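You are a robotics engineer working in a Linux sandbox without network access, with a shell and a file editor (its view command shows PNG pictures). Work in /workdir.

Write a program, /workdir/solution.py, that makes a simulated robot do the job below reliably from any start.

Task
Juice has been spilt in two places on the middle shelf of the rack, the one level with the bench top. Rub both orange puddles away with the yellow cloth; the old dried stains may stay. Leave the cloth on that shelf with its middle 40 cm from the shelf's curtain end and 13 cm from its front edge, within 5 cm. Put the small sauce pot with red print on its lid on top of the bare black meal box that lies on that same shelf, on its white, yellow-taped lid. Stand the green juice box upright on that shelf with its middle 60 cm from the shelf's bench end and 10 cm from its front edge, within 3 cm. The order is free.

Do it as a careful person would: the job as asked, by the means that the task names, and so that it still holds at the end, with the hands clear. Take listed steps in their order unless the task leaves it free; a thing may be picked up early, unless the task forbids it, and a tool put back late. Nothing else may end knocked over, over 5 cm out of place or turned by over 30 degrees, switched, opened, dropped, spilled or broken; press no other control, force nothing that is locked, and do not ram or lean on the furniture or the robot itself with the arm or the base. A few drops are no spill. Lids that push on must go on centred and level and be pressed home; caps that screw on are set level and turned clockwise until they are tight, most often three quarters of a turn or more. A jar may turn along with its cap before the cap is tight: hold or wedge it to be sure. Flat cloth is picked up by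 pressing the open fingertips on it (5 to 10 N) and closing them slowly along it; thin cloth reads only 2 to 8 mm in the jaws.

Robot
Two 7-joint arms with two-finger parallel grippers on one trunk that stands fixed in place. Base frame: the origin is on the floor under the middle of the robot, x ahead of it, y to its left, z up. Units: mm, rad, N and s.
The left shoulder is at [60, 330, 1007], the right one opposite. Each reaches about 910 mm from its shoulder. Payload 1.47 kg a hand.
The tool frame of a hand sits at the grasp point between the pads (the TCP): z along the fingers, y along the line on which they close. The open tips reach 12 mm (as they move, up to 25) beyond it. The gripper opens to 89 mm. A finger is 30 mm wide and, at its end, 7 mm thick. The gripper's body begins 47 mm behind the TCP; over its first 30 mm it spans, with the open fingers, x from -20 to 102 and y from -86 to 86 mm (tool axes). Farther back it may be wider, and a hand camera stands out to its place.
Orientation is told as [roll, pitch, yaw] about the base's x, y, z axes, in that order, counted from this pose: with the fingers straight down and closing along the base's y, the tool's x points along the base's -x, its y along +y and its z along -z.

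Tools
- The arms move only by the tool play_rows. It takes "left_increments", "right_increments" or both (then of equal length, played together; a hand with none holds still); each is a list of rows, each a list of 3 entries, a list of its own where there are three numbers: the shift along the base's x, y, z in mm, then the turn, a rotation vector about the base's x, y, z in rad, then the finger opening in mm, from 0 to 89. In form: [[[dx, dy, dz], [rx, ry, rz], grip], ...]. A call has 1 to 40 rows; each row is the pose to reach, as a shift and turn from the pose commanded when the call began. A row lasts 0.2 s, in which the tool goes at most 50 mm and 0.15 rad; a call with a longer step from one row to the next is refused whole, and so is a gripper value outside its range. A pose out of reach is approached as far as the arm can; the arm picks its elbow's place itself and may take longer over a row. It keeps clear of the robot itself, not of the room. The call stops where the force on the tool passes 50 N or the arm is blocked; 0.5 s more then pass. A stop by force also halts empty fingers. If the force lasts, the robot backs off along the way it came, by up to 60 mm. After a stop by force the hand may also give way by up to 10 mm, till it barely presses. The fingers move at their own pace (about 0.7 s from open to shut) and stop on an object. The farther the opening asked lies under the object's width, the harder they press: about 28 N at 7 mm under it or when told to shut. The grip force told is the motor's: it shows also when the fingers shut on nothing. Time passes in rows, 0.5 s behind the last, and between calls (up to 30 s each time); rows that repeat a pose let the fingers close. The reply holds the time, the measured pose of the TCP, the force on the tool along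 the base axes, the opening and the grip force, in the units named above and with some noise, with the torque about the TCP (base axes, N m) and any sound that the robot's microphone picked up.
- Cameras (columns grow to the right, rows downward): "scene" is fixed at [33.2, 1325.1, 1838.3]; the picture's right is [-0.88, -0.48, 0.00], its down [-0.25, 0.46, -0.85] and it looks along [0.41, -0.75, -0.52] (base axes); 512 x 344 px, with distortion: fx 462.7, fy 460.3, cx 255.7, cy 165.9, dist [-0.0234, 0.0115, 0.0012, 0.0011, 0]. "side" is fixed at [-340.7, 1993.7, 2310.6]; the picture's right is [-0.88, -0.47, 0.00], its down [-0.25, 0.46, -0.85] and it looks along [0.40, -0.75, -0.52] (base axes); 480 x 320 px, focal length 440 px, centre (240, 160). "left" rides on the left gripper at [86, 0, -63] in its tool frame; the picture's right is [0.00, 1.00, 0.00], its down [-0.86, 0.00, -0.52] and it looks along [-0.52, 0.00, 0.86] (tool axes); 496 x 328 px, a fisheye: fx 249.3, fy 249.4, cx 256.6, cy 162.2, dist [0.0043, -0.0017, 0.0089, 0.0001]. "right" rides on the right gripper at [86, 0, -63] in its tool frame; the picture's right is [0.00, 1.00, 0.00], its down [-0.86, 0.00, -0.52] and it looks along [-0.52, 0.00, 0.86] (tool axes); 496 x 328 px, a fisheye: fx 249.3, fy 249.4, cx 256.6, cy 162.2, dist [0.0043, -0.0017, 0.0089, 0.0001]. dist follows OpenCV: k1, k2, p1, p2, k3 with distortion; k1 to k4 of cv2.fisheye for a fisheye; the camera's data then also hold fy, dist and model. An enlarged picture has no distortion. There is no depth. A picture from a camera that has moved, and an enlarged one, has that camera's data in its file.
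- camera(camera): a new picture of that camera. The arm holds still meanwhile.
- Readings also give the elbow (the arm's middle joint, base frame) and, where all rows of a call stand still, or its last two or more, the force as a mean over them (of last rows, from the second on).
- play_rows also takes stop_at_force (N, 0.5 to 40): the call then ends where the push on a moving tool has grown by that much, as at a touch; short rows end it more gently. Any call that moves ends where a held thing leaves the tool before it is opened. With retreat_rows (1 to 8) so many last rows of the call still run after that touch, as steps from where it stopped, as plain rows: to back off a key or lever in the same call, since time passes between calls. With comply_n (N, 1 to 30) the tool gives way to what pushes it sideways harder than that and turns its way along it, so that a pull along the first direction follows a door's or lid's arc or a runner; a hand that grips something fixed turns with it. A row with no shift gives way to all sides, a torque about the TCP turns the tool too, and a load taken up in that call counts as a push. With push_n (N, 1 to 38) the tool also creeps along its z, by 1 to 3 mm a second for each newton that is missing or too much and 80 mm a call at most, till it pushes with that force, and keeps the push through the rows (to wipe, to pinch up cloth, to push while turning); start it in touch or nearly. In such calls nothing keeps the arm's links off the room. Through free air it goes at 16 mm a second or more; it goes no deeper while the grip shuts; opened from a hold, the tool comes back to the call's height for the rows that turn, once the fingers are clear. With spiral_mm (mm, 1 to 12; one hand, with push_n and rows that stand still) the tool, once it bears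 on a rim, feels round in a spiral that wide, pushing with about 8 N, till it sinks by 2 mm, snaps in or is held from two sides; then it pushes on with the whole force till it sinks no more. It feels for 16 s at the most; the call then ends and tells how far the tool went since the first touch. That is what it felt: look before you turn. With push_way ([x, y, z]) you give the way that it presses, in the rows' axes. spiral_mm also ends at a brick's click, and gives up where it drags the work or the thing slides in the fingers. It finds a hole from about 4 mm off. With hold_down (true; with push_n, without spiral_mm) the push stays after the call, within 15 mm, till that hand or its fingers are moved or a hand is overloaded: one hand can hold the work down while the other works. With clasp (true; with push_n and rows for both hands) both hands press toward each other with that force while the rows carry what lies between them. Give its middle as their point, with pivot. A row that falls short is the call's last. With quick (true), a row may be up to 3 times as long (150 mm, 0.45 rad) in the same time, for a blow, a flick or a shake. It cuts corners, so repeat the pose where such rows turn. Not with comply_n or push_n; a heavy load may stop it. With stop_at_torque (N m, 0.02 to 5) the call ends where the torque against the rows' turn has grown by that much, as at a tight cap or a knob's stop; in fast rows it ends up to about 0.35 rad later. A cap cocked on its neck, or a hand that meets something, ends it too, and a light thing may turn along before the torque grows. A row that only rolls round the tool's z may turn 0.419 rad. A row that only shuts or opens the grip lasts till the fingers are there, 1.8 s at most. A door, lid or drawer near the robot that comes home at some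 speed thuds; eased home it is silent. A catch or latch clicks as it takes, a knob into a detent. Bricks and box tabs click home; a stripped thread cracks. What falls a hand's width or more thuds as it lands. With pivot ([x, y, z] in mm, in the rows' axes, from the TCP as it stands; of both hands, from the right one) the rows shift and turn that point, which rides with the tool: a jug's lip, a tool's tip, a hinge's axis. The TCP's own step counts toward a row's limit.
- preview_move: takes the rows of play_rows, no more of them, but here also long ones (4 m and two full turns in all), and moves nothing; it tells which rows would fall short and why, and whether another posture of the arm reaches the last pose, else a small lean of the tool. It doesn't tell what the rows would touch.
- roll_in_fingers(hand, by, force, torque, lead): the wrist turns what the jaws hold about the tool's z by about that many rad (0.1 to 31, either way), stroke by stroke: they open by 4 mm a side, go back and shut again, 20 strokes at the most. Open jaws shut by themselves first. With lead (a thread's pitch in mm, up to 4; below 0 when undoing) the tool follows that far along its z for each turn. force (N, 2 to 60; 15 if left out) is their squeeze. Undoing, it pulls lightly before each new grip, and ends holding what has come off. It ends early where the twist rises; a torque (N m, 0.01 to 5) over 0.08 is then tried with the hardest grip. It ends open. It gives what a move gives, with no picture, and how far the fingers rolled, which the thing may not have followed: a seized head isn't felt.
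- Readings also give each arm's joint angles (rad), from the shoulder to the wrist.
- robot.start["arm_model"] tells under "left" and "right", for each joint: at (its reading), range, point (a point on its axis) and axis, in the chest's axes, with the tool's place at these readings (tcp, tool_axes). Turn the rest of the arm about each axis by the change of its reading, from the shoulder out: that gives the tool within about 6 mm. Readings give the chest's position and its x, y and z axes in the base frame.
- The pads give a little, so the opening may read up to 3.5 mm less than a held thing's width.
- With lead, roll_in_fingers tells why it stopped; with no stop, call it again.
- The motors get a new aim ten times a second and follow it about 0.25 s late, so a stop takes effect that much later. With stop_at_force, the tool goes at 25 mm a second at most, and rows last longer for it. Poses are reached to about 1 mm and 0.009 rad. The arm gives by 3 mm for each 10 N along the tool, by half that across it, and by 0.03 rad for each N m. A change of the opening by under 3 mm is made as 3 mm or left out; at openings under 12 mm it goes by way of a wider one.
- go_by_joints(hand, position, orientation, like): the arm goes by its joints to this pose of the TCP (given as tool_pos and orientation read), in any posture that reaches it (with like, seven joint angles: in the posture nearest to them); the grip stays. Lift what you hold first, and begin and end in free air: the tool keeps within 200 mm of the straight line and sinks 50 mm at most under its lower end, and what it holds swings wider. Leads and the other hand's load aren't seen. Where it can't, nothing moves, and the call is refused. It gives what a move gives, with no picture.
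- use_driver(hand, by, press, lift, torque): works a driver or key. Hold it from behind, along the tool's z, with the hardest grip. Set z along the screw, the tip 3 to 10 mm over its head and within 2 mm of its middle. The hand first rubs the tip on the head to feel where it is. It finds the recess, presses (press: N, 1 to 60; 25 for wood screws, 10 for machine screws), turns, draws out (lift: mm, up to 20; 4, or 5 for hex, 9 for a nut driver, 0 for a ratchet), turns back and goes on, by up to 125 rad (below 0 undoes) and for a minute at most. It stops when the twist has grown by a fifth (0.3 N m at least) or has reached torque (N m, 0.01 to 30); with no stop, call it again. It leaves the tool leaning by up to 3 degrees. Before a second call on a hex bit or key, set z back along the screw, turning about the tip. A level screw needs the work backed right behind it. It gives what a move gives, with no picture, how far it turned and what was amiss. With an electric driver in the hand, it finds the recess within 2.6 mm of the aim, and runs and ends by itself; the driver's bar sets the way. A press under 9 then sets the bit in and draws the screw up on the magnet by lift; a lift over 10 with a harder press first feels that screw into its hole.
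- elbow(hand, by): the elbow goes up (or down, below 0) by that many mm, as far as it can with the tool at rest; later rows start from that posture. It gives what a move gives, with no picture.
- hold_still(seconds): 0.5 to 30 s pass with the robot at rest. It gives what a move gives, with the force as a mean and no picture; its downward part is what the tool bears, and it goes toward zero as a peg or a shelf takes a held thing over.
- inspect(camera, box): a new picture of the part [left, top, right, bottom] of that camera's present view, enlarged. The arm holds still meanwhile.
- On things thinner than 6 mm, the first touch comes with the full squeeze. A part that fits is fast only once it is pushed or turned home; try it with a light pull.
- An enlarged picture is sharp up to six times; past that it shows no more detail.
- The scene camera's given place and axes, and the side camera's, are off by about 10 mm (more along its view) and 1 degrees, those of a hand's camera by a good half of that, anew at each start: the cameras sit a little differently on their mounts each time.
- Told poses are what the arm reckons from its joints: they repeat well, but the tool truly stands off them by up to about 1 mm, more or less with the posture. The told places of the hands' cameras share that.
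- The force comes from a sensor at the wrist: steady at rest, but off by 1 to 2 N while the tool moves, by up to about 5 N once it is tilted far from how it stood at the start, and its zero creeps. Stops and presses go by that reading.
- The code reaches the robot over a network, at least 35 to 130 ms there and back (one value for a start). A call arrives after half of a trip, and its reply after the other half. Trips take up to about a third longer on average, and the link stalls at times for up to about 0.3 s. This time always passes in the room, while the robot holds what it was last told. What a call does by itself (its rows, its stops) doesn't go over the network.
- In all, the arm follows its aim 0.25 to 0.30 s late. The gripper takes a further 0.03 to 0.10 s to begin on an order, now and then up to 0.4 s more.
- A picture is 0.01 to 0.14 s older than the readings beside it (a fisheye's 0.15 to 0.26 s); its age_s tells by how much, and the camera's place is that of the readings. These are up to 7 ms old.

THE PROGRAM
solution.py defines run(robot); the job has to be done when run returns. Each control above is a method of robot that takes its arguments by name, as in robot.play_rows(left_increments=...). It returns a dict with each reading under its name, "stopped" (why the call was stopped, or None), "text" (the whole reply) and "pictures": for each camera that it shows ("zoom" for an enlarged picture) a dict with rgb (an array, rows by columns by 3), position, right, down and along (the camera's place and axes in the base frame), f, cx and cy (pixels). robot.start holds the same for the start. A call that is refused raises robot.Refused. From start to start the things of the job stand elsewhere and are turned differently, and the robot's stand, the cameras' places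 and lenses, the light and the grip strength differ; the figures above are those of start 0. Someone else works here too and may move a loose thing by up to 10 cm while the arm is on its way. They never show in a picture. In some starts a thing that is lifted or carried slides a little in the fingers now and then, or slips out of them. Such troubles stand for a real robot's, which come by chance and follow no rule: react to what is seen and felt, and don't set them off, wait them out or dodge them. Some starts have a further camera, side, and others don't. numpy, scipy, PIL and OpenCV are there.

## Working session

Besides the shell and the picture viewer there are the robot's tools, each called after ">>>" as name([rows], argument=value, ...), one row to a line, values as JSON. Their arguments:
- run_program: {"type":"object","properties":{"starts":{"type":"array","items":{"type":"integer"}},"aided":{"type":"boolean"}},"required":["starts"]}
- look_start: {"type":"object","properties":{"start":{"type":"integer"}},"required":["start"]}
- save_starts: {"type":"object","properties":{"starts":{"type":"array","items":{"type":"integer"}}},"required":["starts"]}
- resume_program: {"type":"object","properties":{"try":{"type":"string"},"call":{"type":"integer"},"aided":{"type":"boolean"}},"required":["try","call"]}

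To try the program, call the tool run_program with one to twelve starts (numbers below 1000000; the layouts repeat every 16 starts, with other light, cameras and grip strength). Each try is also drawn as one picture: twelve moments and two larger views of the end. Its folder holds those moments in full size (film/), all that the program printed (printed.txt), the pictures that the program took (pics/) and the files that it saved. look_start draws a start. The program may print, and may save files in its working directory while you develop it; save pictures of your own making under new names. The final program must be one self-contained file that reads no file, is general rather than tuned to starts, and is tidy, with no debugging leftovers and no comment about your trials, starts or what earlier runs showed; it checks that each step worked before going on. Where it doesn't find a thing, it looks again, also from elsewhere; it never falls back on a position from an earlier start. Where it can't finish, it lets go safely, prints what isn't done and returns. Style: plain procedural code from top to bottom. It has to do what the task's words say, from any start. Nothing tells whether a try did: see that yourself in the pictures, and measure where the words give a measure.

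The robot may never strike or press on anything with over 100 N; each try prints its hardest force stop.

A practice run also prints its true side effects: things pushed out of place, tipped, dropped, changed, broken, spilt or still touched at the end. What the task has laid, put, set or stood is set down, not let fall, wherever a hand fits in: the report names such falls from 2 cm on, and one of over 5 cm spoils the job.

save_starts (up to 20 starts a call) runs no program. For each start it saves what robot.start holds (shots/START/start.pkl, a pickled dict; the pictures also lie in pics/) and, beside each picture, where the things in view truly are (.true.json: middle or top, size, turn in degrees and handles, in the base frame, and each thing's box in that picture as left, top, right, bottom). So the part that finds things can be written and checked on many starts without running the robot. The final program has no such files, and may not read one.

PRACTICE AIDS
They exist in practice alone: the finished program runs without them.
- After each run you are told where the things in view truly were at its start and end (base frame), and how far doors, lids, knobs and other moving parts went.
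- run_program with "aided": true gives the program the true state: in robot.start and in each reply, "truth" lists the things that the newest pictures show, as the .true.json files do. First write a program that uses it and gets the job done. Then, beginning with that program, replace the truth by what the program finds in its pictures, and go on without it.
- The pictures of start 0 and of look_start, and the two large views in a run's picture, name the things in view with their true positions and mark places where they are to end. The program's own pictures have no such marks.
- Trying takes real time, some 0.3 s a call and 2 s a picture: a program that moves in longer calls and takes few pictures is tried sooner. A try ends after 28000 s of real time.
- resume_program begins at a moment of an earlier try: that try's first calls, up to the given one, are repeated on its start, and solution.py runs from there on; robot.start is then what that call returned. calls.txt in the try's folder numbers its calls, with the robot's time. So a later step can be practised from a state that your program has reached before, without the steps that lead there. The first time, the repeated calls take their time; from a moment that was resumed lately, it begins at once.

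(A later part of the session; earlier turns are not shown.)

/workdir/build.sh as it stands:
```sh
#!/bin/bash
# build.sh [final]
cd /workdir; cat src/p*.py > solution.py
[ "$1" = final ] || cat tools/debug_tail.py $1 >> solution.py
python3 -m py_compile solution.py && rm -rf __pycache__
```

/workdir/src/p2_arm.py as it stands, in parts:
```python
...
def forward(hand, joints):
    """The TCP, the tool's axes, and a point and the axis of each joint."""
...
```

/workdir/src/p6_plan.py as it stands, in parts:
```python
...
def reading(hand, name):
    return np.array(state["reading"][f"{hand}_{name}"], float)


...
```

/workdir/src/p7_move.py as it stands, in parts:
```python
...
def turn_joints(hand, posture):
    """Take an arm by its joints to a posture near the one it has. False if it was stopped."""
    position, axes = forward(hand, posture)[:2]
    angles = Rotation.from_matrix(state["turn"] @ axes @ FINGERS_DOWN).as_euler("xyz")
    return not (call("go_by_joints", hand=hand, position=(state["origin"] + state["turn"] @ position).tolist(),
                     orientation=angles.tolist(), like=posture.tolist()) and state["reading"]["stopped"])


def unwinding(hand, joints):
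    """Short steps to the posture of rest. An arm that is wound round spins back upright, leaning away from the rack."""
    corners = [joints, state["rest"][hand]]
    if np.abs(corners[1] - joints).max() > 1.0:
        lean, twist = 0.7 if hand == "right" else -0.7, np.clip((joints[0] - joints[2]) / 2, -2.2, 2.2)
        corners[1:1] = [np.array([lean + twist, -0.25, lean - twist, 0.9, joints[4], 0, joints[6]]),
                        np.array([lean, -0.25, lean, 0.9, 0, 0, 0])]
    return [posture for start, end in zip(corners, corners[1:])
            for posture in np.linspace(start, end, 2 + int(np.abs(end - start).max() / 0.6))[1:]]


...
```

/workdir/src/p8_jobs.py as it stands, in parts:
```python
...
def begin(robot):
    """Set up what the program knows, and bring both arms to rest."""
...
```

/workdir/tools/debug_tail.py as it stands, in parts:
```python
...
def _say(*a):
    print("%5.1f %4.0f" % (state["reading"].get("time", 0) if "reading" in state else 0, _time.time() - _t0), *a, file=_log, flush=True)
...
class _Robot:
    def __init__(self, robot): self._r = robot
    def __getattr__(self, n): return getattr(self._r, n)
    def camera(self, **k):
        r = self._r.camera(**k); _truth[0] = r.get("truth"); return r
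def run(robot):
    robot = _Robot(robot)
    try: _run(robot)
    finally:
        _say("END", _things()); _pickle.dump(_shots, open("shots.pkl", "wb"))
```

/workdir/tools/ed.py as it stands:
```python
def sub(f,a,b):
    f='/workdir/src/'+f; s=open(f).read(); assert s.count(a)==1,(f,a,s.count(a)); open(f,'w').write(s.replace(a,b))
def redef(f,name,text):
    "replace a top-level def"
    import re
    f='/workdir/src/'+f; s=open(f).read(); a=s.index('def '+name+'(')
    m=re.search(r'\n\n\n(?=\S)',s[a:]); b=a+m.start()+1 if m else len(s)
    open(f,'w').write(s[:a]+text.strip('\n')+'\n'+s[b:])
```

```bash
cd /workdir && awk '{$2="";print}' runs/017_start66/log.txt | sed 's/joints //' | awk '{ if ($2=="wind"||$2=="unwind") printf "\n%s:", $2; else printf " %s", $11}'; echo; grep OFF runs/017_start66/log.txt
```

```text
 0.00 0.01
wind: 0.00 0.01 0.06 0.02 0.02 0.03 0.01 0.12 0.10 0.01 0.01
unwind: 0.01 0.14 0.12 0.06 0.00 0.02 0.00 0.01 0.00 0.01 0.00
wind: 0.01 0.01 0.07 0.01 0.03 0.01 0.09 0.12 0.08 0.07
unwind: 0.01 0.10 0.10 0.02 0.01 0.08 0.03 0.01 0.01 0.01
wind: 0.00 0.02 0.07 0.53 1.08 1.63 2.18 0.09 0.02 0.01
unwind: 0.03 0.09 0.58 0.60 1.15 1.70 0.06 0.01 0.01 0.00
wind: 0.02 0.01 0.07 0.53 1.08 1.63 2.18 0.10 0.04 0.02
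unwind: 0.04 0.10 0.55 0.67 1.22 1.77 0.02 0.04 0.01 0.00 
 82.8  173    joints r 0.15 -0.25 1.25 0.90 -0.24 0.00 0.20 off 0.53  JOINTS-OFF 0.67 -0.26 0.72 0.90 0.07 0.00 -0.06 
 82.8  174    joints r -0.40 -0.25 1.80 0.90 -0.47 0.00 0.39 off 1.08  JOINTS-OFF 0.67 -0.26 0.72 0.90 0.07 0.00 -0.06 
 82.8  174    joints r -0.95 -0.25 2.35 0.90 -0.71 0.00 0.58 off 1.63  JOINTS-OFF 0.67 -0.26 0.72 0.90 0.07 0.00 -0.06 
 82.8  174    joints r -1.50 -0.25 2.90 0.90 -0.95 0.00 0.78 off 2.18  JOINTS-OFF 0.67 -0.26 0.72 0.90 0.07 0.00 -0.06 
 94.4  195    joints r -1.50 -0.25 2.90 0.90 -0.95 0.00 0.78 off 0.58  JOINTS-OFF -1.55 0.33 2.80 1.41 -1.01 0.58 0.81 
 94.4  195    joints r -0.95 -0.25 2.35 0.90 -0.71 0.00 0.58 off 0.60  JOINTS-OFF -1.55 0.33 2.80 1.41 -1.01 0.58 0.81 
 94.4  195    joints r -0.40 -0.25 1.80 0.90 -0.48 0.00 0.39 off 1.15  JOINTS-OFF -1.55 0.33 2.80 1.41 -1.01 0.58 0.81 
 94.4  196    joints r 0.15 -0.25 1.25 0.90 -0.24 0.00 0.19 off 1.70  JOINTS-OFF -1.55 0.33 2.80 1.41 -1.01 0.58 0.81 
108.0  222    joints r 0.15 -0.25 1.25 0.90 -0.20 0.00 0.16 off 0.53  JOINTS-OFF 0.66 -0.26 0.72 0.90 0.07 0.00 -0.05 
108.0  222    joints r -0.40 -0.25 1.80 0.90 -0.41 0.00 0.32 off 1.08  JOINTS-OFF 0.66 -0.26 0.72 0.90 0.07 0.00 -0.05 
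108.0  222    joints r -0.95 -0.25 2.35 0.90 -0.61 0.00 0.48 off 1.63  JOINTS-OFF 0.66 -0.26 0.72 0.90 0.07 0.00 -0.05 
108.0  222    joints r -1.50 -0.25 2.90 0.90 -0.81 0.00 0.64 off 2.18  JOINTS-OFF 0.66 -0.26 0.72 0.90 0.07 0.00 -0.05 
118.8  240    joints r -1.50 -0.25 2.90 0.90 -0.82 0.00 0.65 off 0.55  JOINTS-OFF -1.62 0.30 2.80 1.41 -0.88 0.53 0.68 
118.8  240    joints r -0.95 -0.25 2.35 0.90 -0.62 0.00 0.49 off 0.67  JOINTS-OFF -1.62 0.30 2.80 1.41 -0.88 0.53 0.68 
118.8  240    joints r -0.40 -0.25 1.80 0.90 -0.41 0.00 0.33 off 1.22  JOINTS-OFF -1.62 0.30 2.80 1.41 -0.88 0.53 0.68 
118.8  240    joints r 0.15 -0.25 1.25 0.90 -0.21 0.00 0.16 off 1.77  JOINTS-OFF -1.62 0.30 2.80 1.41 -0.88 0.53 0.68 
```

```bash
cd /workdir && grep OFF runs/016_start66/log.txt | head -5; python3 - <<'E'
s=open('tools/debug_tail.py').read()
s=s.replace('''    def __getattr__(self, n): return getattr(self._r, n)
''','''    def __getattr__(self, n):
        f = getattr(self._r, n)
        if n not in ("play_rows", "go_by_joints"): return f
        def g(**k):
            try: return f(**k)
            except self._r.Refused as e:
                _say("   REFUSED", n, str(e)[:300].replace("\\n", " ")); raise
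        return g
''')
open('tools/debug_tail.py','w').write(s)
E
cat > tools/windtest.py <<'E'
def _run(robot):
    begin(robot)
    for hand, q in (("right", [-1.92,1.46,2.77,2.44,-0.95,1.67,0.78]),):
        q = np.array(q); _say("wind")
        for p in unwinding(hand, q)[::-1][1:6]: turn_joints(hand, p); _say(forward(hand, p)[0], reading(hand, "tool_pos"))
E
./build.sh tools/windtest.py
```

```text
 80.6  137    joints r 0.15 -0.14 1.25 0.90 -0.24 0.00 0.20 off 0.53  JOINTS-OFF 
 80.6  137    joints r -0.40 -0.14 1.80 0.90 -0.47 0.00 0.39 off 1.08  JOINTS-OFF 
 80.6  137    joints r -0.95 -0.14 2.35 0.90 -0.71 0.00 0.58 off 1.63  JOINTS-OFF 
 95.6  161    joints r -0.95 -0.14 2.35 0.90 -0.71 0.00 0.59 off 0.37  JOINTS-OFF 
 95.6  161    joints r -0.40 -0.14 1.80 0.90 -0.48 0.00 0.39 off 0.92  JOINTS-OFF 
```

>>> run_program(starts=[66])

```text
start 66: the program ran to its end; ended at 14 s after 7 calls; force stops 0; side effects: none; picture: runs/018_start66/film.png
truly, at the start (base frame, mm): cleaning cloth middle [620.0, 399.0, 921.0], its own corners [[541.0, 467.0, 912.0], [538.0, 453.0, 918.0], [531.0, 454.0, 923.0], [550.0, 467.0, 930.0]], 29% lying open; middle rack shelf top [709.0, 200.0, 909.0], turned -90.0 degrees; chilli sauce pot middle [652.0, -298.0, 925.0], turned -146.0 degrees; taped box of rice middle [614.0, -155.0, 934.0], turned -177.0 degrees; juice box middle [700.0, 60.0, 968.0], turned -90.0 degrees; order slip middle [529.0, 378.0, 1456.0], its own corners [[500.0, 386.0, 1334.0], [500.0, 324.0, 1339.0], [576.0, 364.0, 1577.0], [575.0, 423.0, 1572.0]], 37% lying open; bag of order two middle [585.0, 302.0, 1474.0]; lid middle [700.0, 60.0, 1025.0], turned -90.0 degrees; bag of order one middle [595.0, -8.0, 1481.0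]; order slip middle [549.0, 94.0, 1479.0], its own corners [[504.0, 139.0, 1351.0], [496.0, 77.0, 1358.0], [591.0, 56.0, 1605.0], [598.0, 112.0, 1593.0]], 44% lying open
truly, at the end (base frame, mm): cleaning cloth middle [620.0, 399.0, 921.0], its own corners [[541.0, 467.0, 912.0], [538.0, 453.0, 918.0], [531.0, 454.0, 923.0], [550.0, 467.0, 930.0]], 29% lying open; middle rack shelf top [709.0, 200.0, 909.0], turned -90.0 degrees; chilli sauce pot middle [652.0, -298.0, 925.0], turned -146.0 degrees; taped box of rice middle [614.0, -155.0, 934.0], turned -177.0 degrees; juice box middle [700.0, 60.0, 968.0], turned -90.0 degrees; order slip middle [529.0, 378.0, 1456.0], its own corners [[500.0, 386.0, 1334.0], [500.0, 324.0, 1339.0], [576.0, 364.0, 1577.0], [575.0, 423.0, 1572.0]], 37% lying open; bag of order two middle [585.0, 302.0, 1474.0]; bag of order three middle [574.0, 609.0, 1476.0]
```

```bash
cd /workdir && cat runs/018_start66/log.txt
```

```text
  3.7    9    joints l -0.03 -1.14 -0.07 2.54 -0.02 1.09 -0.08 off 0.01   
  7.0   17    joints r -0.03 -1.14 -0.07 2.54 -0.02 1.09 -0.08 off 0.00   
  7.0   17 wind
  9.1   21    joints r 0.21 -0.84 0.19 1.99 -0.01 0.73 -0.05 off 0.01   
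  9.1   21 [ 380.2 -154.2 1442. ] [ 380.4 -155.4 1441.7]
 11.3   24    joints r 0.46 -0.55 0.44 1.45 -0.01 0.36 -0.03 off 0.01   
 11.3   24 [ 183.9   36.9 1672.8] [ 184.5   36.6 1672.6]
 13.4   27    joints r 0.70 -0.25 0.70 0.90 0.00 0.00 0.00 off 0.07   
 13.4   27 [ -23.8  -47.8 1841.3] [ -23.9  -47.7 1841.2]
 13.4   28    REFUSED go_by_joints it found no way there; nothing moved
 13.4   28    joints r 0.15 -0.25 1.25 0.90 -0.24 0.00 0.20 off 0.53  JOINTS-OFF 0.68 -0.26 0.72 0.90 0.07 0.01 -0.06 
 13.4   28 [ -79.9   57.9 1789. ] [ -23.9  -47.7 1841.2]
 13.4   28    REFUSED go_by_joints it found no way there; nothing moved
 13.4   28    joints r -0.40 -0.25 1.80 0.90 -0.47 0.00 0.39 off 1.08  JOINTS-OFF 0.68 -0.26 0.72 0.90 0.07 0.01 -0.06 
 13.4   28 [ -74.4  166.8 1723.5] [ -23.9  -47.7 1841.2]
 13.4   28 END 
```

```bash
cd /workdir/tools && python3 - <<'E'
from ed import *
sub('p7_move.py','np.array([lean + twist, -0.25, lean - twist','np.array([lean + twist, 0.14, lean - twist')
sub('p7_move.py','np.array([lean, -0.25, lean, 0.9','np.array([lean, 0.14, lean, 0.9')
E
python3 t_unw.py | grep -v "steps 2"; cd ..; cat > tools/windtest.py <<'E'
def _run(robot):
    begin(robot)
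    for hand, q in (("left", [-1.12,-0.71,0.32,2.11,-2.44,-1.28,2.26]), ("left", [2.6,1.15,-2.98,2.52,0.43,1.18,-0.48]), ("left", [-2.17,1.37,2.77,2.47,-0.81,1.48,0.64]), ("right", [2.6,1.15,-2.98,2.52,0.43,1.18,-0.48]), ("right", [-2.17,1.37,2.77,2.47,-0.81,1.48,0.64]), ("right", [1.1,-0.83,-0.41,2.11,2.4,-1.31,-2.4])):
        q = np.array(q); _say("wind")
        for p in unwinding(hand, q)[::-1][1:] + [q]: turn_joints(hand, p)
        _say("unwind")
        for p in unwinding(hand, reading(hand, "joint angles")): turn_joints(hand, p)
E
./build.sh tools/windtest.py
```

```text
011_start55 12 l 0 cost 0.16 [-1.12 -0.71  0.32  2.11 -2.44 -1.28  2.26] steps 11 risk 0.000 maxx 456 minz 1141 maxz 1788 dev 26 sink 0
011_start63 13 l 0 cost 0.21 [-1.02 -0.69  0.29  2.1  -2.5  -1.24  2.33] steps 11 risk 0.000 maxx 455 minz 1142 maxz 1789 dev 26 sink 0
011_start63 11 l 0 cost 0.16 [-1.09 -0.7   0.31  2.1  -2.46 -1.27  2.29] steps 11 risk 0.000 maxx 454 minz 1142 maxz 1789 dev 26 sink 0
012_start73 15 l 0 cost 0.23 [ 1.1  -0.83 -0.41  2.11  2.4  -1.31 -2.4 ] steps 11 risk 0.000 maxx 506 minz 1143 maxz 1792 dev 45 sink 0
012_start73 12 l 0 cost 0.93 [ 2.6   1.15 -2.98  2.52  0.43  1.18 -0.48] steps 10 risk 0.000 maxx 439 minz 1143 maxz 1856 dev 26 sink 0
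013_start82 10 r 0 cost 0.25 [-1.92  1.46  2.77  2.44 -0.95  1.67  0.78] steps 10 risk 0.003 maxx 465 minz 1141 maxz 1841 dev 30 sink 0
013_start82 17 l 0 cost 0.69 [ 2.55  1.16 -2.96  2.52  0.48  1.2  -0.52] steps 10 risk 0.001 maxx 439 minz 1141 maxz 1854 dev 26 sink 0
013_start88 64 r 0 cost 0.28 [-1.8   1.5   2.78  2.43 -1.    1.77  0.84] steps 10 risk 0.003 maxx 465 minz 1141 maxz 1840 dev 30 sink 0
014_start66 12 r 0 cost 0.25 [-2.17  1.37  2.77  2.47 -0.81  1.48  0.64] steps 10 risk 0.003 maxx 465 minz 1143 maxz 1847 dev 30 sink 0
94
```

>>> run_program(starts=[66])

```text
start 66: the program ran to its end; ended at 203 s after 125 calls; force stops 0; side effects: none; picture: runs/019_start66/film.png
truly, at the start (base frame, mm): cleaning cloth middle [620.0, 399.0, 921.0], its own corners [[541.0, 467.0, 912.0], [538.0, 453.0, 918.0], [531.0, 454.0, 923.0], [550.0, 467.0, 930.0]], 29% lying open; middle rack shelf top [709.0, 200.0, 909.0], turned -90.0 degrees; chilli sauce pot middle [652.0, -298.0, 925.0], turned -146.0 degrees; taped box of rice middle [614.0, -155.0, 934.0], turned -177.0 degrees; juice box middle [700.0, 60.0, 968.0], turned -90.0 degrees; order slip middle [529.0, 378.0, 1456.0], its own corners [[500.0, 386.0, 1334.0], [500.0, 324.0, 1339.0], [576.0, 364.0, 1577.0], [575.0, 423.0, 1572.0]], 37% lying open; bag of order two middle [585.0, 302.0, 1474.0]; lid middle [700.0, 60.0, 1025.0], turned -90.0 degrees; bag of order one middle [595.0, -8.0, 1481.0]; order slip middle [549.0, 94.0, 1479.0], its own corners [[504.0, 139.0, 1351.0], [496.0, 77.0, 1358.0], [591.0, 56.0, 1605.0], [598.0, 112.0, 1593.0]], 44% lying open
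truly, at the end (base frame, mm): cleaning cloth middle [620.0, 399.0, 921.0], its own corners [[541.0, 467.0, 912.0], [538.0, 453.0, 918.0], [531.0, 454.0, 923.0], [550.0, 467.0, 930.0]], 29% lying open; middle rack shelf top [709.0, 200.0, 909.0], turned -90.0 degrees; chilli sauce pot middle [652.0, -298.0, 925.0], turned -146.0 degrees; taped box of rice middle [614.0, -155.0, 934.0], turned -177.0 degrees; juice box middle [700.0, 60.0, 968.0], turned -90.0 degrees; order slip middle [529.0, 378.0, 1456.0], its own corners [[500.0, 386.0, 1334.0], [500.0, 324.0, 1339.0], [576.0, 364.0, 1577.0], [575.0, 423.0, 1572.0]], 37% lying open; bag of order two middle [585.0, 302.0, 1474.0]; order label middle [763.0, -302.0, 1106.0], its own corners [[740.0, -264.0, 1069.0], [757.0, -340.0, 1069.0], [781.0, -340.0, 1144.0], [778.0, -262.0, 1144.0]], 59% lying open; bag of order three middle [574.0, 609.0, 1476.0]
```

```bash
cd /workdir && awk '{$2="";print}' runs/019_start66/log.txt | sed 's/joints //' | awk '{ if ($2=="wind"||$2=="unwind") printf "\n%s:", $2; else if ($2=="REFUSED") printf " REF"; else printf " %s", $11}'; echo
```

```text
 0.01 0.00
wind: 0.00 0.01 0.01 0.03 0.05 0.14 0.07 0.13 0.05 0.05 0.01
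unwind: 0.04 0.12 0.14 0.02 0.03 0.02 0.02 0.01 0.01 0.01 0.01
wind: 0.01 0.02 0.03 0.03 0.03 0.01 0.08 0.06 0.06 0.07
unwind: 0.02 0.05 0.01 0.04 0.02 0.02 0.01 0.02 0.00 0.00
wind: 0.01 0.01 0.02 0.02 0.02 0.03 0.04 0.02 0.05 0.02
unwind: 0.05 0.02 0.02 0.01 0.01 0.02 0.01 0.01 0.02 0.00
wind: 0.01 0.02 0.02 0.05 0.03 REF 0.58 REF 1.13 0.01 0.05 0.01
unwind: 0.05 0.01 REF 0.55 0.03 0.04 0.02 0.01 0.03 0.01 0.01
wind: 0.01 0.01 0.01 0.05 0.01 0.05 0.10 0.04 0.03 0.02
unwind: 0.03 0.04 0.06 0.03 0.03 0.03 0.01 0.04 0.02 0.00
wind: 0.01 0.01 0.05 0.02 0.05 0.04 0.01 0.10 0.08 0.01 0.01
unwind: 0.03 0.06 0.04 0.01 0.02 0.02 0.01 0.03 0.01 0.01 
```

```bash
cd /workdir && mkdir -p bak/019 && cp src/*.py bak/019/
sed -n '/^def turn_joints/,/^def planned/p' src/p7_move.py; cat tools/brief.py; cat tools/t_held.py; ./build.sh && grep -c . solution.py
```

```text
def turn_joints(hand, posture):
    """Take an arm by its joints to a posture near the one it has. False if it was stopped."""
    position, axes = forward(hand, posture)[:2]
    angles = Rotation.from_matrix(state["turn"] @ axes @ FINGERS_DOWN).as_euler("xyz")
    return not (call("go_by_joints", hand=hand, position=(state["origin"] + state["turn"] @ position).tolist(),
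                     orientation=angles.tolist(), like=posture.tolist()) and state["reading"]["stopped"])


def unwinding(hand, joints):
    """Short steps to the posture of rest. An arm that is wound round spins back upright, leaning away from the rack."""
    corners = [joints, state["rest"][hand]]
    if np.abs(corners[1] - joints).max() > 1.0:
        lean, twist = 0.7 if hand == "right" else -0.7, np.clip((joints[0] - joints[2]) / 2, -2.2, 2.2)
        corners[1:1] = [np.array([lean + twist, 0.14, lean - twist, 0.9, joints[4], 0, joints[6]]),
                        np.array([lean, 0.14, lean, 0.9, 0, 0, 0])]
    return [posture for start, end in zip(corners, corners[1:])
            for posture in np.linspace(start, end, 2 + int(np.abs(end - start).max() / 0.6))[1:]]


def withdraw(hand):
    """Take the working hand out of the rack. True if it is out."""
    (position, axes), here = rest_pose(hand), tool_pose(hand)
    body, solids = hand_spheres(state["opening"][hand]), surroundings(hand)
    outside = np.array([position[0], (here[0][1] + position[1]) / 2, position[2] - 60])
    ways = (route(hand, reading(hand, "joint angles"), here, goal, body, solids)[1]
            for goal in ((position, axes), (position, here[1]), (outside, here[1])))
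    way = next((way for way in ways if way), None)
    return way is not None and move(hand, way[1:], 40.0)


def rest(hand):
    """Withdraw the working hand and, where there is room for it, give its arm the posture of rest again."""
    if not withdraw(hand):
        return False
    state["working"], joints = None, reading(hand, "joint angles")
    postures = unwinding(hand, joints)
    spheres = np.vstack([arm_spheres(hand, posture, state["opening"][hand]) for posture in postures])
    if np.abs(joints - postures[-1]).max() > 0.15 and risk(spheres, surroundings(hand)) < 0.02:
        return all(turn_joints(hand, posture) for posture in postures)
    return True


def planned(planner, *arguments):
# brief.py RUN  -> short story of each try
import sys,glob,re
for d in sorted(glob.glob('/workdir/runs/'+sys.argv[1]+'*'),key=lambda s:int(s.split('start')[1])):
    try: L=open(d+'/log.txt').read().split('\n')
    except Exception: continue
    out=[];looks=0
    for l in L:
        b=l[11:].strip() if len(l)>11 else ''
        b=l.split(None,2)[2] if len(l.split())>2 else ''
        if b.startswith('look#'): looks+=1
        if b.startswith('>transfer') or b.startswith('>wipe'): out.append('|'+b.split()[-1].strip('>')+'#%d'%looks)
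        elif b.startswith('NO OPTION'): out.append('NOOPT')
        elif b.startswith('<') and b.split()[0] in('<pick_up','<set_down','<pinch_cloth') and 'False' in b: out.append(b.split()[0][1:].upper()+'-FAIL')
        elif b.startswith('plan'):
            t=float(b.split()[5])
            if t>.6: out.append('cost%.2f'%t)
        elif b.startswith('play') and 'stopped' in b and 'changed by as much' not in b: out.append('STOP['+b[b.index('stopped'):][:90]+']')
        elif b.startswith('END'): out.append('END t=%s real=%s looks=%d'%(l.split()[0],l.split()[1],looks))
    print(d.split('/')[-1],'L%d'%(int(d.split('start')[1])%16),' '.join(out),open(d+'/printed.txt').read()[-200:].strip())
from dev import *
import pickle
out=[]
for f in sorted(glob.glob('/workdir/runs/*/shots.pkl')):
    for i,(hand,pic,arms,T,st,rd) in enumerate(pickle.load(open(f,'rb'))):
        if not T or not st['held'] or st['held'][0]!='pot' or (i>14 and '011' in f): continue
        T={x['name']:x for x in (T if isinstance(T,list) else T['things'])}
        state.clear(); state.update(st); state['reading']=rd; state['doubted']=set()
        v=add_colours(make_view(pic,state['mount'][hand],state['origin'],state['turn']),np.vstack([arm_spheres(*a) for a in arms]))
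        tr=(np.array(T['taped box of rice']['centre'])-state['origin'])@state['turn']*[1,1,0]; R=about_z(np.radians(T['taped box of rice']['yaw']))
        s0,h0=likeness(v,'meal box',tr[None],R[None]); fit=search(v,'meal box')
        rel=(T['taped box of rice']['yaw']-np.degrees(yaw_of(tool_pose(hand)[1]))+90)%180-90
        out.append((abs(int(rel)),f.split('/')[-2][-2:],'%.2f/%.2f'%(s0[0],h0[0]),'%.2f/%.2f e%d'%(*fit[0][:2],np.linalg.norm(fit[0][2]-tr)) if fit else '-'))
print(' | '.join('%d %s %s %s'%o for o in sorted(out)))
1195
```

```bash
cd /workdir && cat src/p5_notice.py
```

```text
# ---------------------------------------------------------------- keeping track of the shelf

CELL = 4.0
CELLS = grid(np.arange(0, SHELF_DEPTH, CELL), np.arange(0, SHELF_LENGTH, CELL), [0]).reshape(
    int(SHELF_DEPTH / CELL), -1, 3) + [CELL / 2, CELL / 2, 0]

# The likeness from which on a fit counts as the thing.
SURE, SURE_FALLEN = {"meal box": 0.77, "juice": 0.7, "pot": 0.7, "bag": 0.905}, 0.8


def disc(radius):
    return cv2.getStructuringElement(cv2.MORPH_ELLIPSE, (2 * radius + 1, 2 * radius + 1))


def blobs(mask, least):
    """The connected parts of a mask of cells that cover at least so many square mm, the largest first."""
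    labels, count = ndimage.label(mask)
    parts = [labels == label for label in range(1, count + 1)]
    return sorted((part for part in parts if part.sum() * CELL ** 2 >= least), key=np.sum, reverse=True)


def margin_on(thing, position):
    """How far inside the thing's outline a position lies."""
    beyond = np.abs((position - thing["position"]) @ thing["axes"])[:2] - thing["size"][:2] / 2 + thing["radius"]
    return thing["radius"] - np.linalg.norm(np.maximum(beyond, 0)) - min(beyond.max(), 0)


def has_room(name, position, axes):
    """False if a thing in that pose would fall off the front edge or sit in another one."""
    centre = np.append(middle(make_thing(name, position, axes)), 0)[None]
    return centre[0, 0] > 12 and all(gaps(centre, stacked([solid_of(thing)])) > 10
                                     for other, thing in state["things"].items() if other not in (name, "cloth"))


def best_fit(view, name):
    """The best fit of a thing: on the shelf, the pot also on the meal box, a lost juice box also lying."""
    fits, box = search(view, name), state["things"].get("meal box")
    if name == "pot" and box:
        fits += [fit for fit in search(view, name, box["size"][2]) if margin_on(box, fit[2]) > 0]
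    fits = [fit for fit in fits if fit[0] > SURE[name]]
    if name == "juice" and not fits and name in state["doubted"]:
        fits = [fit for fit in search_fallen(view) if fit[0] > SURE_FALLEN]
    return max((fit for fit in fits if has_room(name, *fit[2:])), key=lambda fit: fit[0], default=None)


def notice_thing(view, name):
    """Keep, correct or forget what is known of a thing. True if the view shows it."""
    known, needed, stays = state["things"].get(name), SURE[name], False
    least_shown = 0.9 if name == "bag" else 0.45 if name == "meal box" and state["held"] else 0.78
    if known:
        pose, sure = (known["position"][None], known["axes"][None]), needed if standing(known["axes"]) else SURE_FALLEN
        score, shown, position, axes = refine(view, name, *pose)
        shift, distance = np.linalg.norm(position - known["position"]), np.linalg.norm(position - view["position"])
        stays = score > 0.88 * sure and shift < 12
        if stays and score > sure:
            if shown > least_shown and (distance / shown < 1.25 * known["distance"] or shift > 0.03 * distance):
                state["things"][name] = make_thing(name, position, axes, distance / shown)
            return True
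        (score_there,), (shown_there,) = likeness(view, name, *pose)
        needed = max(needed, score_there + 0.08)
        if score < 0.8 * sure and shown_there > least_shown:
            del state["things"][name]
            state["doubted"].add(name)
    fit = best_fit(view, name)
    if fit is None:
        return stays
    score, shown, position, axes = fit
    leap = np.linalg.norm(position - state["last"].get(name, position)) > 150
    if score < max(needed, SURE[name] + 0.08 * leap) or shown < least_shown:
        return stays
    state["things"][name] = make_thing(name, position, axes, np.linalg.norm(position - view["position"]) / shown)
    return True


def notice_cloth(view):
    """Take the cloth's place and outline from a view that shows all of it. True if this one does."""
    points = CELLS + [0, 0, 16]
    clear = in_sight(view, points, "cloth") > 0.5
    yellow = np.uint8((sample(view["colours"]["cloth"], project(view, points)) > 0.5) & clear)
    yellow = cv2.morphologyEx(cv2.morphologyEx(yellow, cv2.MORPH_OPEN, disc(1)), cv2.MORPH_CLOSE, disc(3))
    for part in blobs(ndimage.binary_fill_holes(yellow), 7000)[:1]:
        border = ndimage.binary_dilation(part, iterations=2) & ~part
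        centre = points[part].mean(0) * [1, 1, 0]
        distance = np.linalg.norm(centre - view["position"])
        if clear[border].mean() > 0.85 and np.linalg.norm((centre - view["position"])[:2]) < 0.85 * view["position"][2]:
            _, size, angle = cv2.minAreaRect(np.float32(points[part][:, :2]))
            state["things"]["cloth"] = {"position": centre, "axes": about_z(np.radians(angle)), "radius": 20.0,
                                        "size": np.append(size, 28), "distance": distance, "caution": 3.0}
            return True
    return False


def wet_cells(view):
    """Which cells of the shelf are bare in this view, and which of those are orange."""
    pixels = project(view, CELLS)
    warm, yellow, light = sample(view["tones"], pixels).transpose(2, 0, 1)
    bare = (in_sight(view, CELLS, "cloth") > 0.99) & (np.linalg.norm(CELLS - view["position"], axis=2) < 560)
    bare &= ~cv2.dilate(np.uint8((yellow > 0.75) | (warm < -0.4)), disc(2)).astype(bool)
    bare = ndimage.binary_erosion(bare, iterations=2)
    if not bare.any():
        return bare, bare
    maps = np.dstack([warm, yellow, light])
    weight = np.float32(bare & (warm + yellow < 0.15))
    for _ in range(3):
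        local = (cv2.GaussianBlur(maps * weight[..., None], (0, 0), 9)
                 / (cv2.GaussianBlur(weight, (0, 0), 9)[..., None] + 1e-6))
        warmer, yellower, lighter = (maps - local).transpose(2, 0, 1)
        weight = np.float32(bare & (np.abs(warmer + yellower) < 0.12))
    dried = cv2.dilate(np.uint8((warmer + yellower > 0.25) & (lighter < -0.45)), disc(3)).astype(bool)
    return bare, bare & ~dried & (warmer + yellower > 0.17) & (warmer > 0.25 * yellower) & (lighter > -0.35)
```

>>> run_program(starts=[41,61,65,66,77,85,100,98], aided=true)

```text
start 41: the program ran to its end; ended at 148 s after 66 calls; force stops 0; side effects: none; picture: runs/020_start41/film.png
truly, at the start (base frame, mm): cleaning cloth middle [720.0, 400.0, 921.0], its own corners [[641.0, 467.0, 912.0], [638.0, 453.0, 918.0], [630.0, 454.0, 923.0], [650.0, 468.0, 930.0]], 29% lying open; middle rack shelf top [809.0, 200.0, 909.0], turned -90.0 degrees; chilli sauce pot middle [923.0, 135.0, 925.0], turned 5.0 degrees; taped box of rice middle [705.0, -126.0, 934.0], turned 95.0 degrees; juice box middle [800.0, 60.0, 968.0], turned -90.0 degrees; order slip middle [629.0, 379.0, 1456.0], its own corners [[600.0, 386.0, 1334.0], [600.0, 324.0, 1339.0], [676.0, 364.0, 1577.0], [675.0, 423.0, 1572.0]], 37% lying open; order slip middle [649.0, 94.0, 1479.0], its own corners [[604.0, 139.0, 1351.0], [596.0, 77.0, 1358.0], [691.0, 56.0, 1605.0], [698.0, 112.0, 1593.0]], 44% lying open; bag of order two middle [685.0, 302.0, 1474.0]
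truly, at the end (base frame, mm): cleaning cloth middle [733.0, 400.0, 922.0], its own corners [[662.0, 473.0, 912.0], [658.0, 459.0, 918.0], [650.0, 460.0, 923.0], [667.0, 476.0, 929.0]], 26% lying open; middle rack shelf top [809.0, 200.0, 909.0], turned -90.0 degrees; chilli sauce pot middle [702.0, -127.0, 976.0], turned 22.0 degrees; taped box of rice middle [705.0, -126.0, 934.0], turned 95.0 degrees; juice box middle [702.0, 198.0, 968.0], turned -98.0 degrees; order slip middle [629.0, 379.0, 1456.0], its own corners [[600.0, 386.0, 1334.0], [600.0, 324.0, 1339.0], [676.0, 364.0, 1577.0], [675.0, 423.0, 1572.0]], 37% lying open; lid middle [702.0, 198.0, 1025.0], turned -98.0 degrees

start 61: the program ran to its end; ended at 521 s after 232 calls; force stops 0; side effects: none; picture: runs/020_start61/film.png
truly, at the start (base frame, mm): cleaning cloth middle [620.0, 600.0, 921.0], its own corners [[541.0, 667.0, 912.0], [538.0, 653.0, 918.0], [530.0, 654.0, 923.0], [550.0, 668.0, 930.0]], 29% lying open; middle rack shelf top [709.0, 400.0, 909.0], turned -90.0 degrees; chilli sauce pot middle [546.0, 271.0, 925.0], turned 34.0 degrees; taped box of rice middle [615.0, 1.0, 934.0], turned 179.0 degrees; juice box middle [700.0, 260.0, 968.0], turned -90.0 degrees; order slip middle [529.0, 579.0, 1456.0], its own corners [[500.0, 586.0, 1334.0], [500.0, 524.0, 1339.0], [576.0, 564.0, 1577.0], [575.0, 623.0, 1572.0]], 37% lying open; bag of order two middle [585.0, 502.0, 1474.0]; order slip middle [549.0, 294.0, 1479.0], its own corners [[504.0, 339.0, 1351.0], [496.0, 277.0, 1358.0], [591.0, 256.0, 1605.0], [598.0, 312.0, 1593.0]], 44% lying open; lid middle [700.0, 260.0, 1025.0], turned -90.0 degrees; order label middle [763.0, -101.0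, 1106.0], its own corners [[741.0, -64.0, 1069.0], [757.0, -140.0, 1069.0], [781.0, -140.0, 1144.0], [778.0, -62.0, 1144.0]], 59% lying open; bag of order one middle [595.0, 193.0, 1481.0]; bag of order seven middle [792.0, -60.0, 1052.0]
truly, at the end (base frame, mm): cleaning cloth middle [631.0, 603.0, 925.0], its own corners [[554.0, 667.0, 912.0], [551.0, 653.0, 917.0], [545.0, 658.0, 922.0], [567.0, 671.0, 926.0]], 23% lying open; middle rack shelf top [709.0, 400.0, 909.0], turned -90.0 degrees; chilli sauce pot middle [616.0, 5.0, 976.0], turned 21.0 degrees; taped box of rice middle [615.0, 1.0, 934.0], turned 179.0 degrees; juice box middle [599.0, 402.0, 968.0], turned 112.0 degrees; lid middle [599.0, 402.0, 1025.0], turned 112.0 degrees; order slip middle [549.0, 294.0, 1479.0], its own corners [[504.0, 339.0, 1351.0], [496.0, 277.0, 1358.0], [591.0, 256.0, 1605.0], [598.0, 312.0, 1593.0]], 44% lying open; bag of order two middle [585.0, 502.0, 1474.0]; order slip middle [529.0, 579.0, 1456.0], its own corners [[500.0, 586.0, 1334.0], [500.0, 524.0, 1339.0], [576.0, 564.0, 1577.0], [575.0, 623.0, 1572.0]], 37% lying open; bag of order one middle [595.0, 193.0, 1481.0]
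truly, parts that move: spray bottle trigger turns from 0 (shut) to 20 (open) degrees: -0 at the start, -0 to -0 on the way, -0 at the end
Not done: putting the pot on the meal box

start 65: the program ran to its end; ended at 171 s after 79 calls; force stops 0; side effects: none; picture: runs/020_start65/film.png
truly, at the start (base frame, mm): cleaning cloth middle [670.0, 349.0, 921.0], its own corners [[591.0, 417.0, 912.0], [588.0, 403.0, 918.0], [580.0, 404.0, 923.0], [600.0, 417.0, 930.0]], 29% lying open; middle rack shelf top [759.0, 150.0, 909.0], turned -90.0 degrees; chilli sauce pot middle [845.0, -121.0, 925.0], turned 62.0 degrees; taped box of rice middle [670.0, -268.0, 934.0], turned -34.0 degrees; juice box middle [750.0, 10.0, 968.0], turned -90.0 degrees; order slip middle [579.0, 328.0, 1456.0], its own corners [[550.0, 336.0, 1334.0], [550.0, 274.0, 1339.0], [626.0, 314.0, 1577.0], [625.0, 373.0, 1572.0]], 37% lying open; bag of order two middle [635.0, 252.0, 1474.0]; order slip middle [599.0, 44.0, 1479.0], its own corners [[554.0, 89.0, 1351.0], [546.0, 27.0, 1358.0], [641.0, 6.0, 1605.0], [648.0, 62.0, 1593.0]], 44% lying open; lid middle [750.0, 10.0, 1025.0], turned -90.0 degrees; bag of order one middle [645.0, -58.0, 1481.0]
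truly, at the end (base frame, mm): cleaning cloth middle [687.0, 351.0, 930.0], its own corners [[624.0, 417.0, 912.0], [615.0, 405.0, 915.0], [608.0, 406.0, 919.0], [625.0, 416.0, 924.0]], 21% lying open; middle rack shelf top [759.0, 150.0, 909.0], turned -90.0 degrees; chilli sauce pot middle [671.0, -266.0, 976.0], turned 84.0 degrees; taped box of rice middle [670.0, -268.0, 934.0], turned -34.0 degrees; juice box middle [648.0, 150.0, 968.0], turned -76.0 degrees; order slip middle [579.0, 328.0, 1456.0], its own corners [[550.0, 336.0, 1334.0], [550.0, 274.0, 1339.0], [626.0, 314.0, 1577.0], [625.0, 373.0, 1572.0]], 37% lying open; lid middle [648.0, 150.0, 1025.0], turned -76.0 degrees; bag of order two middle [635.0, 252.0, 1474.0]
truly, parts that move: spray bottle trigger turns from 0 (shut) to 20 (open) degrees: -0 at the start, -0 to -0 on the way, -0 at the end

start 66: the program ran to its end; ended at 176 s after 85 calls; force stops 0; side effects: none; picture: runs/020_start66/film.png
truly, at the start (base frame, mm): cleaning cloth middle [620.0, 399.0, 921.0], its own corners [[541.0, 467.0, 912.0], [538.0, 453.0, 918.0], [531.0, 454.0, 923.0], [550.0, 467.0, 930.0]], 29% lying open; middle rack shelf top [709.0, 200.0, 909.0], turned -90.0 degrees; chilli sauce pot middle [652.0, -298.0, 925.0], turned -146.0 degrees; taped box of rice middle [614.0, -155.0, 934.0], turned -177.0 degrees; juice box middle [700.0, 60.0, 968.0], turned -90.0 degrees; order slip middle [529.0, 378.0, 1456.0], its own corners [[500.0, 386.0, 1334.0], [500.0, 324.0, 1339.0], [576.0, 364.0, 1577.0], [575.0, 423.0, 1572.0]], 37% lying open; bag of order two middle [585.0, 302.0, 1474.0]; lid middle [700.0, 60.0, 1025.0], turned -90.0 degrees; bag of order one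 middle [595.0, -8.0, 1481.0]; order slip middle [549.0, 94.0, 1479.0], its own corners [[504.0, 139.0, 1351.0], [496.0, 77.0, 1358.0], [591.0, 56.0, 1605.0], [598.0, 112.0, 1593.0]], 44% lying open
truly, at the end (base frame, mm): cleaning cloth middle [632.0, 401.0, 925.0], its own corners [[555.0, 461.0, 912.0], [551.0, 447.0, 917.0], [545.0, 451.0, 922.0], [570.0, 473.0, 925.0]], 23% lying open; middle rack shelf top [709.0, 200.0, 909.0], turned -90.0 degrees; chilli sauce pot middle [613.0, -155.0, 976.0], turned -108.0 degrees; taped box of rice middle [614.0, -155.0, 934.0], turned -177.0 degrees; juice box middle [599.0, 199.0, 968.0], turned -73.0 degrees; lid middle [599.0, 199.0, 1025.0], turned -73.0 degrees; order slip middle [529.0, 378.0, 1456.0], its own corners [[500.0, 386.0, 1334.0], [500.0, 324.0, 1339.0], [576.0, 364.0, 1577.0], [575.0, 423.0, 1572.0]], 37% lying open; bag of order two middle [585.0, 302.0, 1474.0]; order label middle [763.0, -302.0, 1106.0], its own corners [[740.0, -264.0, 1069.0], [757.0, -340.0, 1069.0], [781.0, -340.0, 1144.0], [778.0, -262.0, 1144.0]], 59% lying open; bag of order three middle [574.0, 609.0, 1476.0]
truly, parts that move: spray bottle trigger turns from 0 (shut) to 20 (open) degrees: -0 at the start, -0 to -0 on the way, -0 at the end

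start 77: the program ran to its end; ended at 202 s after 71 calls; force stops 0; side effects: none; picture: runs/020_start77/film.png
truly, at the start (base frame, mm): cleaning cloth middle [620.0, 599.0, 921.0], its own corners [[541.0, 667.0, 912.0], [538.0, 653.0, 918.0], [531.0, 654.0, 923.0], [550.0, 667.0, 930.0]], 29% lying open; middle rack shelf top [709.0, 400.0, 909.0], turned -90.0 degrees; chilli sauce pot middle [546.0, 271.0, 925.0], turned 34.0 degrees; taped box of rice middle [615.0, 1.0, 934.0], turned 179.0 degrees; juice box middle [700.0, 260.0, 968.0], turned -90.0 degrees; order slip middle [549.0, 294.0, 1479.0], its own corners [[504.0, 339.0, 1351.0], [496.0, 277.0, 1358.0], [591.0, 256.0, 1605.0], [599.0, 312.0, 1593.0]], 44% lying open; order slip middle [529.0, 578.0, 1456.0], its own corners [[500.0, 586.0, 1334.0], [500.0, 524.0, 1339.0], [576.0, 564.0, 1577.0], [575.0, 623.0, 1572.0]], 37% lying open; bag of order two middle [585.0, 502.0, 1474.0]; bag of order one middle [595.0, 192.0, 1481.0]
truly, at the end (base frame, mm): cleaning cloth middle [635.0, 600.0, 923.0], its own corners [[560.0, 668.0, 912.0], [556.0, 655.0, 918.0], [549.0, 657.0, 923.0], [568.0, 673.0, 929.0]], 25% lying open; middle rack shelf top [709.0, 400.0, 909.0], turned -90.0 degrees; chilli sauce pot middle [612.0, 2.0, 976.0], turned 22.0 degrees; taped box of rice middle [615.0, 1.0, 934.0], turned 179.0 degrees; juice box middle [598.0, 399.0, 968.0], turned -87.0 degrees; lid middle [598.0, 399.0, 1025.0], turned -87.0 degrees; order slip middle [549.0, 294.0, 1479.0], its own corners [[504.0, 339.0, 1351.0], [496.0, 277.0, 1358.0], [591.0, 256.0, 1605.0], [599.0, 312.0, 1593.0]], 44% lying open; bag of order two middle [585.0, 502.0, 1474.0]; order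 slip middle [529.0, 578.0, 1456.0], its own corners [[500.0, 586.0, 1334.0], [500.0, 524.0, 1339.0], [576.0, 564.0, 1577.0], [575.0, 623.0, 1572.0]], 37% lying open; bag of order one middle [595.0, 192.0, 1481.0]
truly, parts that move: spray bottle trigger turns from 0 (shut) to 20 (open) degrees: -0 at the start, -0 to -0 on the way, -0 at the end

start 85: the program ran to its end; ended at 153 s after 69 calls; force stops 0; side effects: none; picture: runs/020_start85/film.png
truly, at the start (base frame, mm): cleaning cloth middle [670.0, 449.0, 921.0], its own corners [[591.0, 517.0, 912.0], [588.0, 503.0, 918.0], [581.0, 504.0, 923.0], [600.0, 517.0, 930.0]], 29% lying open; middle rack shelf top [759.0, 250.0, 909.0], turned -90.0 degrees; chilli sauce pot middle [727.0, -150.0, 925.0], turned -96.0 degrees; taped box of rice middle [608.0, -148.0, 934.0], turned 75.0 degrees; juice box middle [750.0, 110.0, 968.0], turned -90.0 degrees; order slip middle [599.0, 144.0, 1479.0], its own corners [[554.0, 189.0, 1351.0], [546.0, 127.0, 1358.0], [641.0, 106.0, 1605.0], [648.0, 162.0, 1593.0]], 44% lying open; bag of order one middle [645.0, 42.0, 1481.0]; order slip middle [579.0, 428.0, 1456.0], its own corners [[550.0, 436.0, 1334.0], [550.0, 374.0, 1339.0], [626.0, 414.0, 1577.0], [625.0, 473.0, 1572.0]], 37% lying open; bag of order two middle [635.0, 352.0, 1474.0]
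truly, at the end (base frame, mm): cleaning cloth middle [685.0, 449.0, 923.0], its own corners [[617.0, 522.0, 912.0], [610.0, 510.0, 917.0], [601.0, 509.0, 923.0], [621.0, 525.0, 929.0]], 25% lying open; middle rack shelf top [759.0, 250.0, 909.0], turned -90.0 degrees; chilli sauce pot middle [609.0, -151.0, 976.0], turned -83.0 degrees; taped box of rice middle [608.0, -148.0, 934.0], turned 75.0 degrees; juice box middle [653.0, 247.0, 968.0], turned -63.0 degrees; lid middle [653.0, 247.0, 1025.0], turned -63.0 degrees; order slip middle [579.0, 428.0, 1456.0], its own corners [[550.0, 436.0, 1334.0], [550.0, 374.0, 1339.0], [626.0, 414.0, 1577.0], [625.0, 473.0, 1572.0]], 37% lying open; bag of order two middle [635.0, 352.0, 1474.0]

start 100: the program ran to its end; ended at 152 s after 65 calls; force stops 0; side effects: none; picture: runs/020_start100/film.png
truly, at the start (base frame, mm): cleaning cloth middle [620.0, 199.0, 921.0], its own corners [[541.0, 267.0, 912.0], [538.0, 253.0, 918.0], [530.0, 254.0, 923.0], [550.0, 267.0, 930.0]], 29% lying open; middle rack shelf top [709.0, 0.0, 909.0], turned -90.0 degrees; chilli sauce pot middle [863.0, -102.0, 925.0], turned -128.0 degrees; taped box of rice middle [656.0, -267.0, 934.0], turned -20.0 degrees; juice box middle [700.0, -140.0, 968.0], turned -90.0 degrees; order slip middle [529.0, 178.0, 1456.0], its own corners [[500.0, 186.0, 1334.0], [500.0, 124.0, 1339.0], [576.0, 164.0, 1577.0], [575.0, 223.0, 1572.0]], 37% lying open; order slip middle [549.0, -106.0, 1479.0], its own corners [[504.0, -61.0, 1351.0], [496.0, -123.0, 1358.0], [591.0, -144.0, 1605.0], [598.0, -88.0, 1593.0]], 44% lying open; lid middle [700.0, -140.0, 1025.0], turned -90.0 degrees; bag of order two middle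 [585.0, 102.0, 1474.0]; bag of order one middle [595.0, -208.0, 1481.0]; bag of order three middle [574.0, 409.0, 1476.0]; order slip middle [520.0, 512.0, 1421.0], its own corners [[497.0, 549.0, 1272.0], [496.0, 490.0, 1259.0], [566.0, 480.0, 1578.0], [567.0, 546.0, 1577.0]], 27% lying open
truly, at the end (base frame, mm): cleaning cloth middle [630.0, 205.0, 921.0], its own corners [[555.0, 275.0, 912.0], [551.0, 262.0, 918.0], [542.0, 263.0, 923.0], [561.0, 277.0, 930.0]], 26% lying open; middle rack shelf top [709.0, 0.0, 909.0], turned -90.0 degrees; chilli sauce pot middle [658.0, -265.0, 976.0], turned -98.0 degrees; taped box of rice middle [656.0, -267.0, 934.0], turned -20.0 degrees; juice box middle [599.0, 0.0, 968.0], turned -79.0 degrees; order slip middle [520.0, 512.0, 1421.0], its own corners [[497.0, 549.0, 1272.0], [496.0, 490.0, 1259.0], [566.0, 480.0, 1578.0], [567.0, 546.0, 1577.0]], 27% lying open; bag of order three middle [574.0, 409.0, 1476.0]; order slip middle [529.0, 178.0, 1456.0], its own corners [[500.0, 186.0, 1334.0], [500.0, 124.0, 1339.0], [576.0, 164.0, 1577.0], [575.0, 223.0, 1572.0]], 37% lying open; bag of order one middle [595.0, -208.0, 1481.0]; order label middle [763.0, -502.0, 1106.0], its own corners [[740.0, -464.0, 1069.0], [757.0, -540.0, 1069.0], [781.0, -540.0, 1144.0], [778.0, -462.0, 1144.0]], 59% lying open

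start 98: the program ran to its end; ended at 502 s after 240 calls; force stops 0; side effects: sauce tipped; picture: runs/020_start98/film.png
truly, at the start (base frame, mm): cleaning cloth middle [620.0, 399.0, 921.0], its own corners [[541.0, 467.0, 912.0], [538.0, 453.0, 918.0], [531.0, 454.0, 923.0], [550.0, 467.0, 930.0]], 29% lying open; middle rack shelf top [709.0, 200.0, 909.0], turned -90.0 degrees; chilli sauce pot middle [652.0, -298.0, 925.0], turned -146.0 degrees; taped box of rice middle [614.0, -155.0, 934.0], turned -177.0 degrees; juice box middle [700.0, 60.0, 968.0], turned -90.0 degrees; order slip middle [529.0, 378.0, 1456.0], its own corners [[500.0, 386.0, 1334.0], [500.0, 324.0, 1339.0], [576.0, 364.0, 1577.0], [575.0, 423.0, 1572.0]], 37% lying open; bag of order two middle [585.0, 302.0, 1474.0]; bag of order one middle [595.0, -8.0, 1481.0]; order slip middle [549.0, 94.0, 1479.0], its own corners [[504.0, 139.0, 1351.0], [496.0, 77.0, 1358.0], [591.0, 56.0, 1605.0], [598.0, 112.0, 1593.0]], 44% lying open; bag of order three middle [574.0, 609.0, 1476.0]
truly, at the end (base frame, mm): cleaning cloth middle [631.0, 396.0, 931.0], its own corners [[559.0, 451.0, 912.0], [555.0, 438.0, 916.0], [547.0, 440.0, 923.0], [565.0, 452.0, 921.0]], 20% lying open; middle rack shelf top [709.0, 200.0, 909.0], turned -90.0 degrees; chilli sauce pot middle [514.0, -232.0, 925.0], turned -101.0 degrees; taped box of rice middle [614.0, -155.0, 934.0], turned -177.0 degrees; juice box middle [604.0, 203.0, 968.0], turned -73.0 degrees; lid middle [604.0, 203.0, 1025.0], turned -73.0 degrees; order slip middle [529.0, 378.0, 1456.0], its own corners [[500.0, 386.0, 1334.0], [500.0, 324.0, 1339.0], [576.0, 364.0, 1577.0], [575.0, 423.0, 1572.0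]], 37% lying open; bag of order two middle [585.0, 302.0, 1474.0]; order label middle [763.0, -302.0, 1106.0], its own corners [[740.0, -264.0, 1069.0], [757.0, -340.0, 1069.0], [781.0, -340.0, 1144.0], [778.0, -262.0, 1144.0]], 59% lying open; bag of order three middle [574.0, 609.0, 1476.0]
truly, parts that move: spray bottle trigger turns from 0 (shut) to 20 (open) degrees: -0 at the start, -0 to -0 on the way, -0 at the end
Not done: putting the pot on the meal box
```

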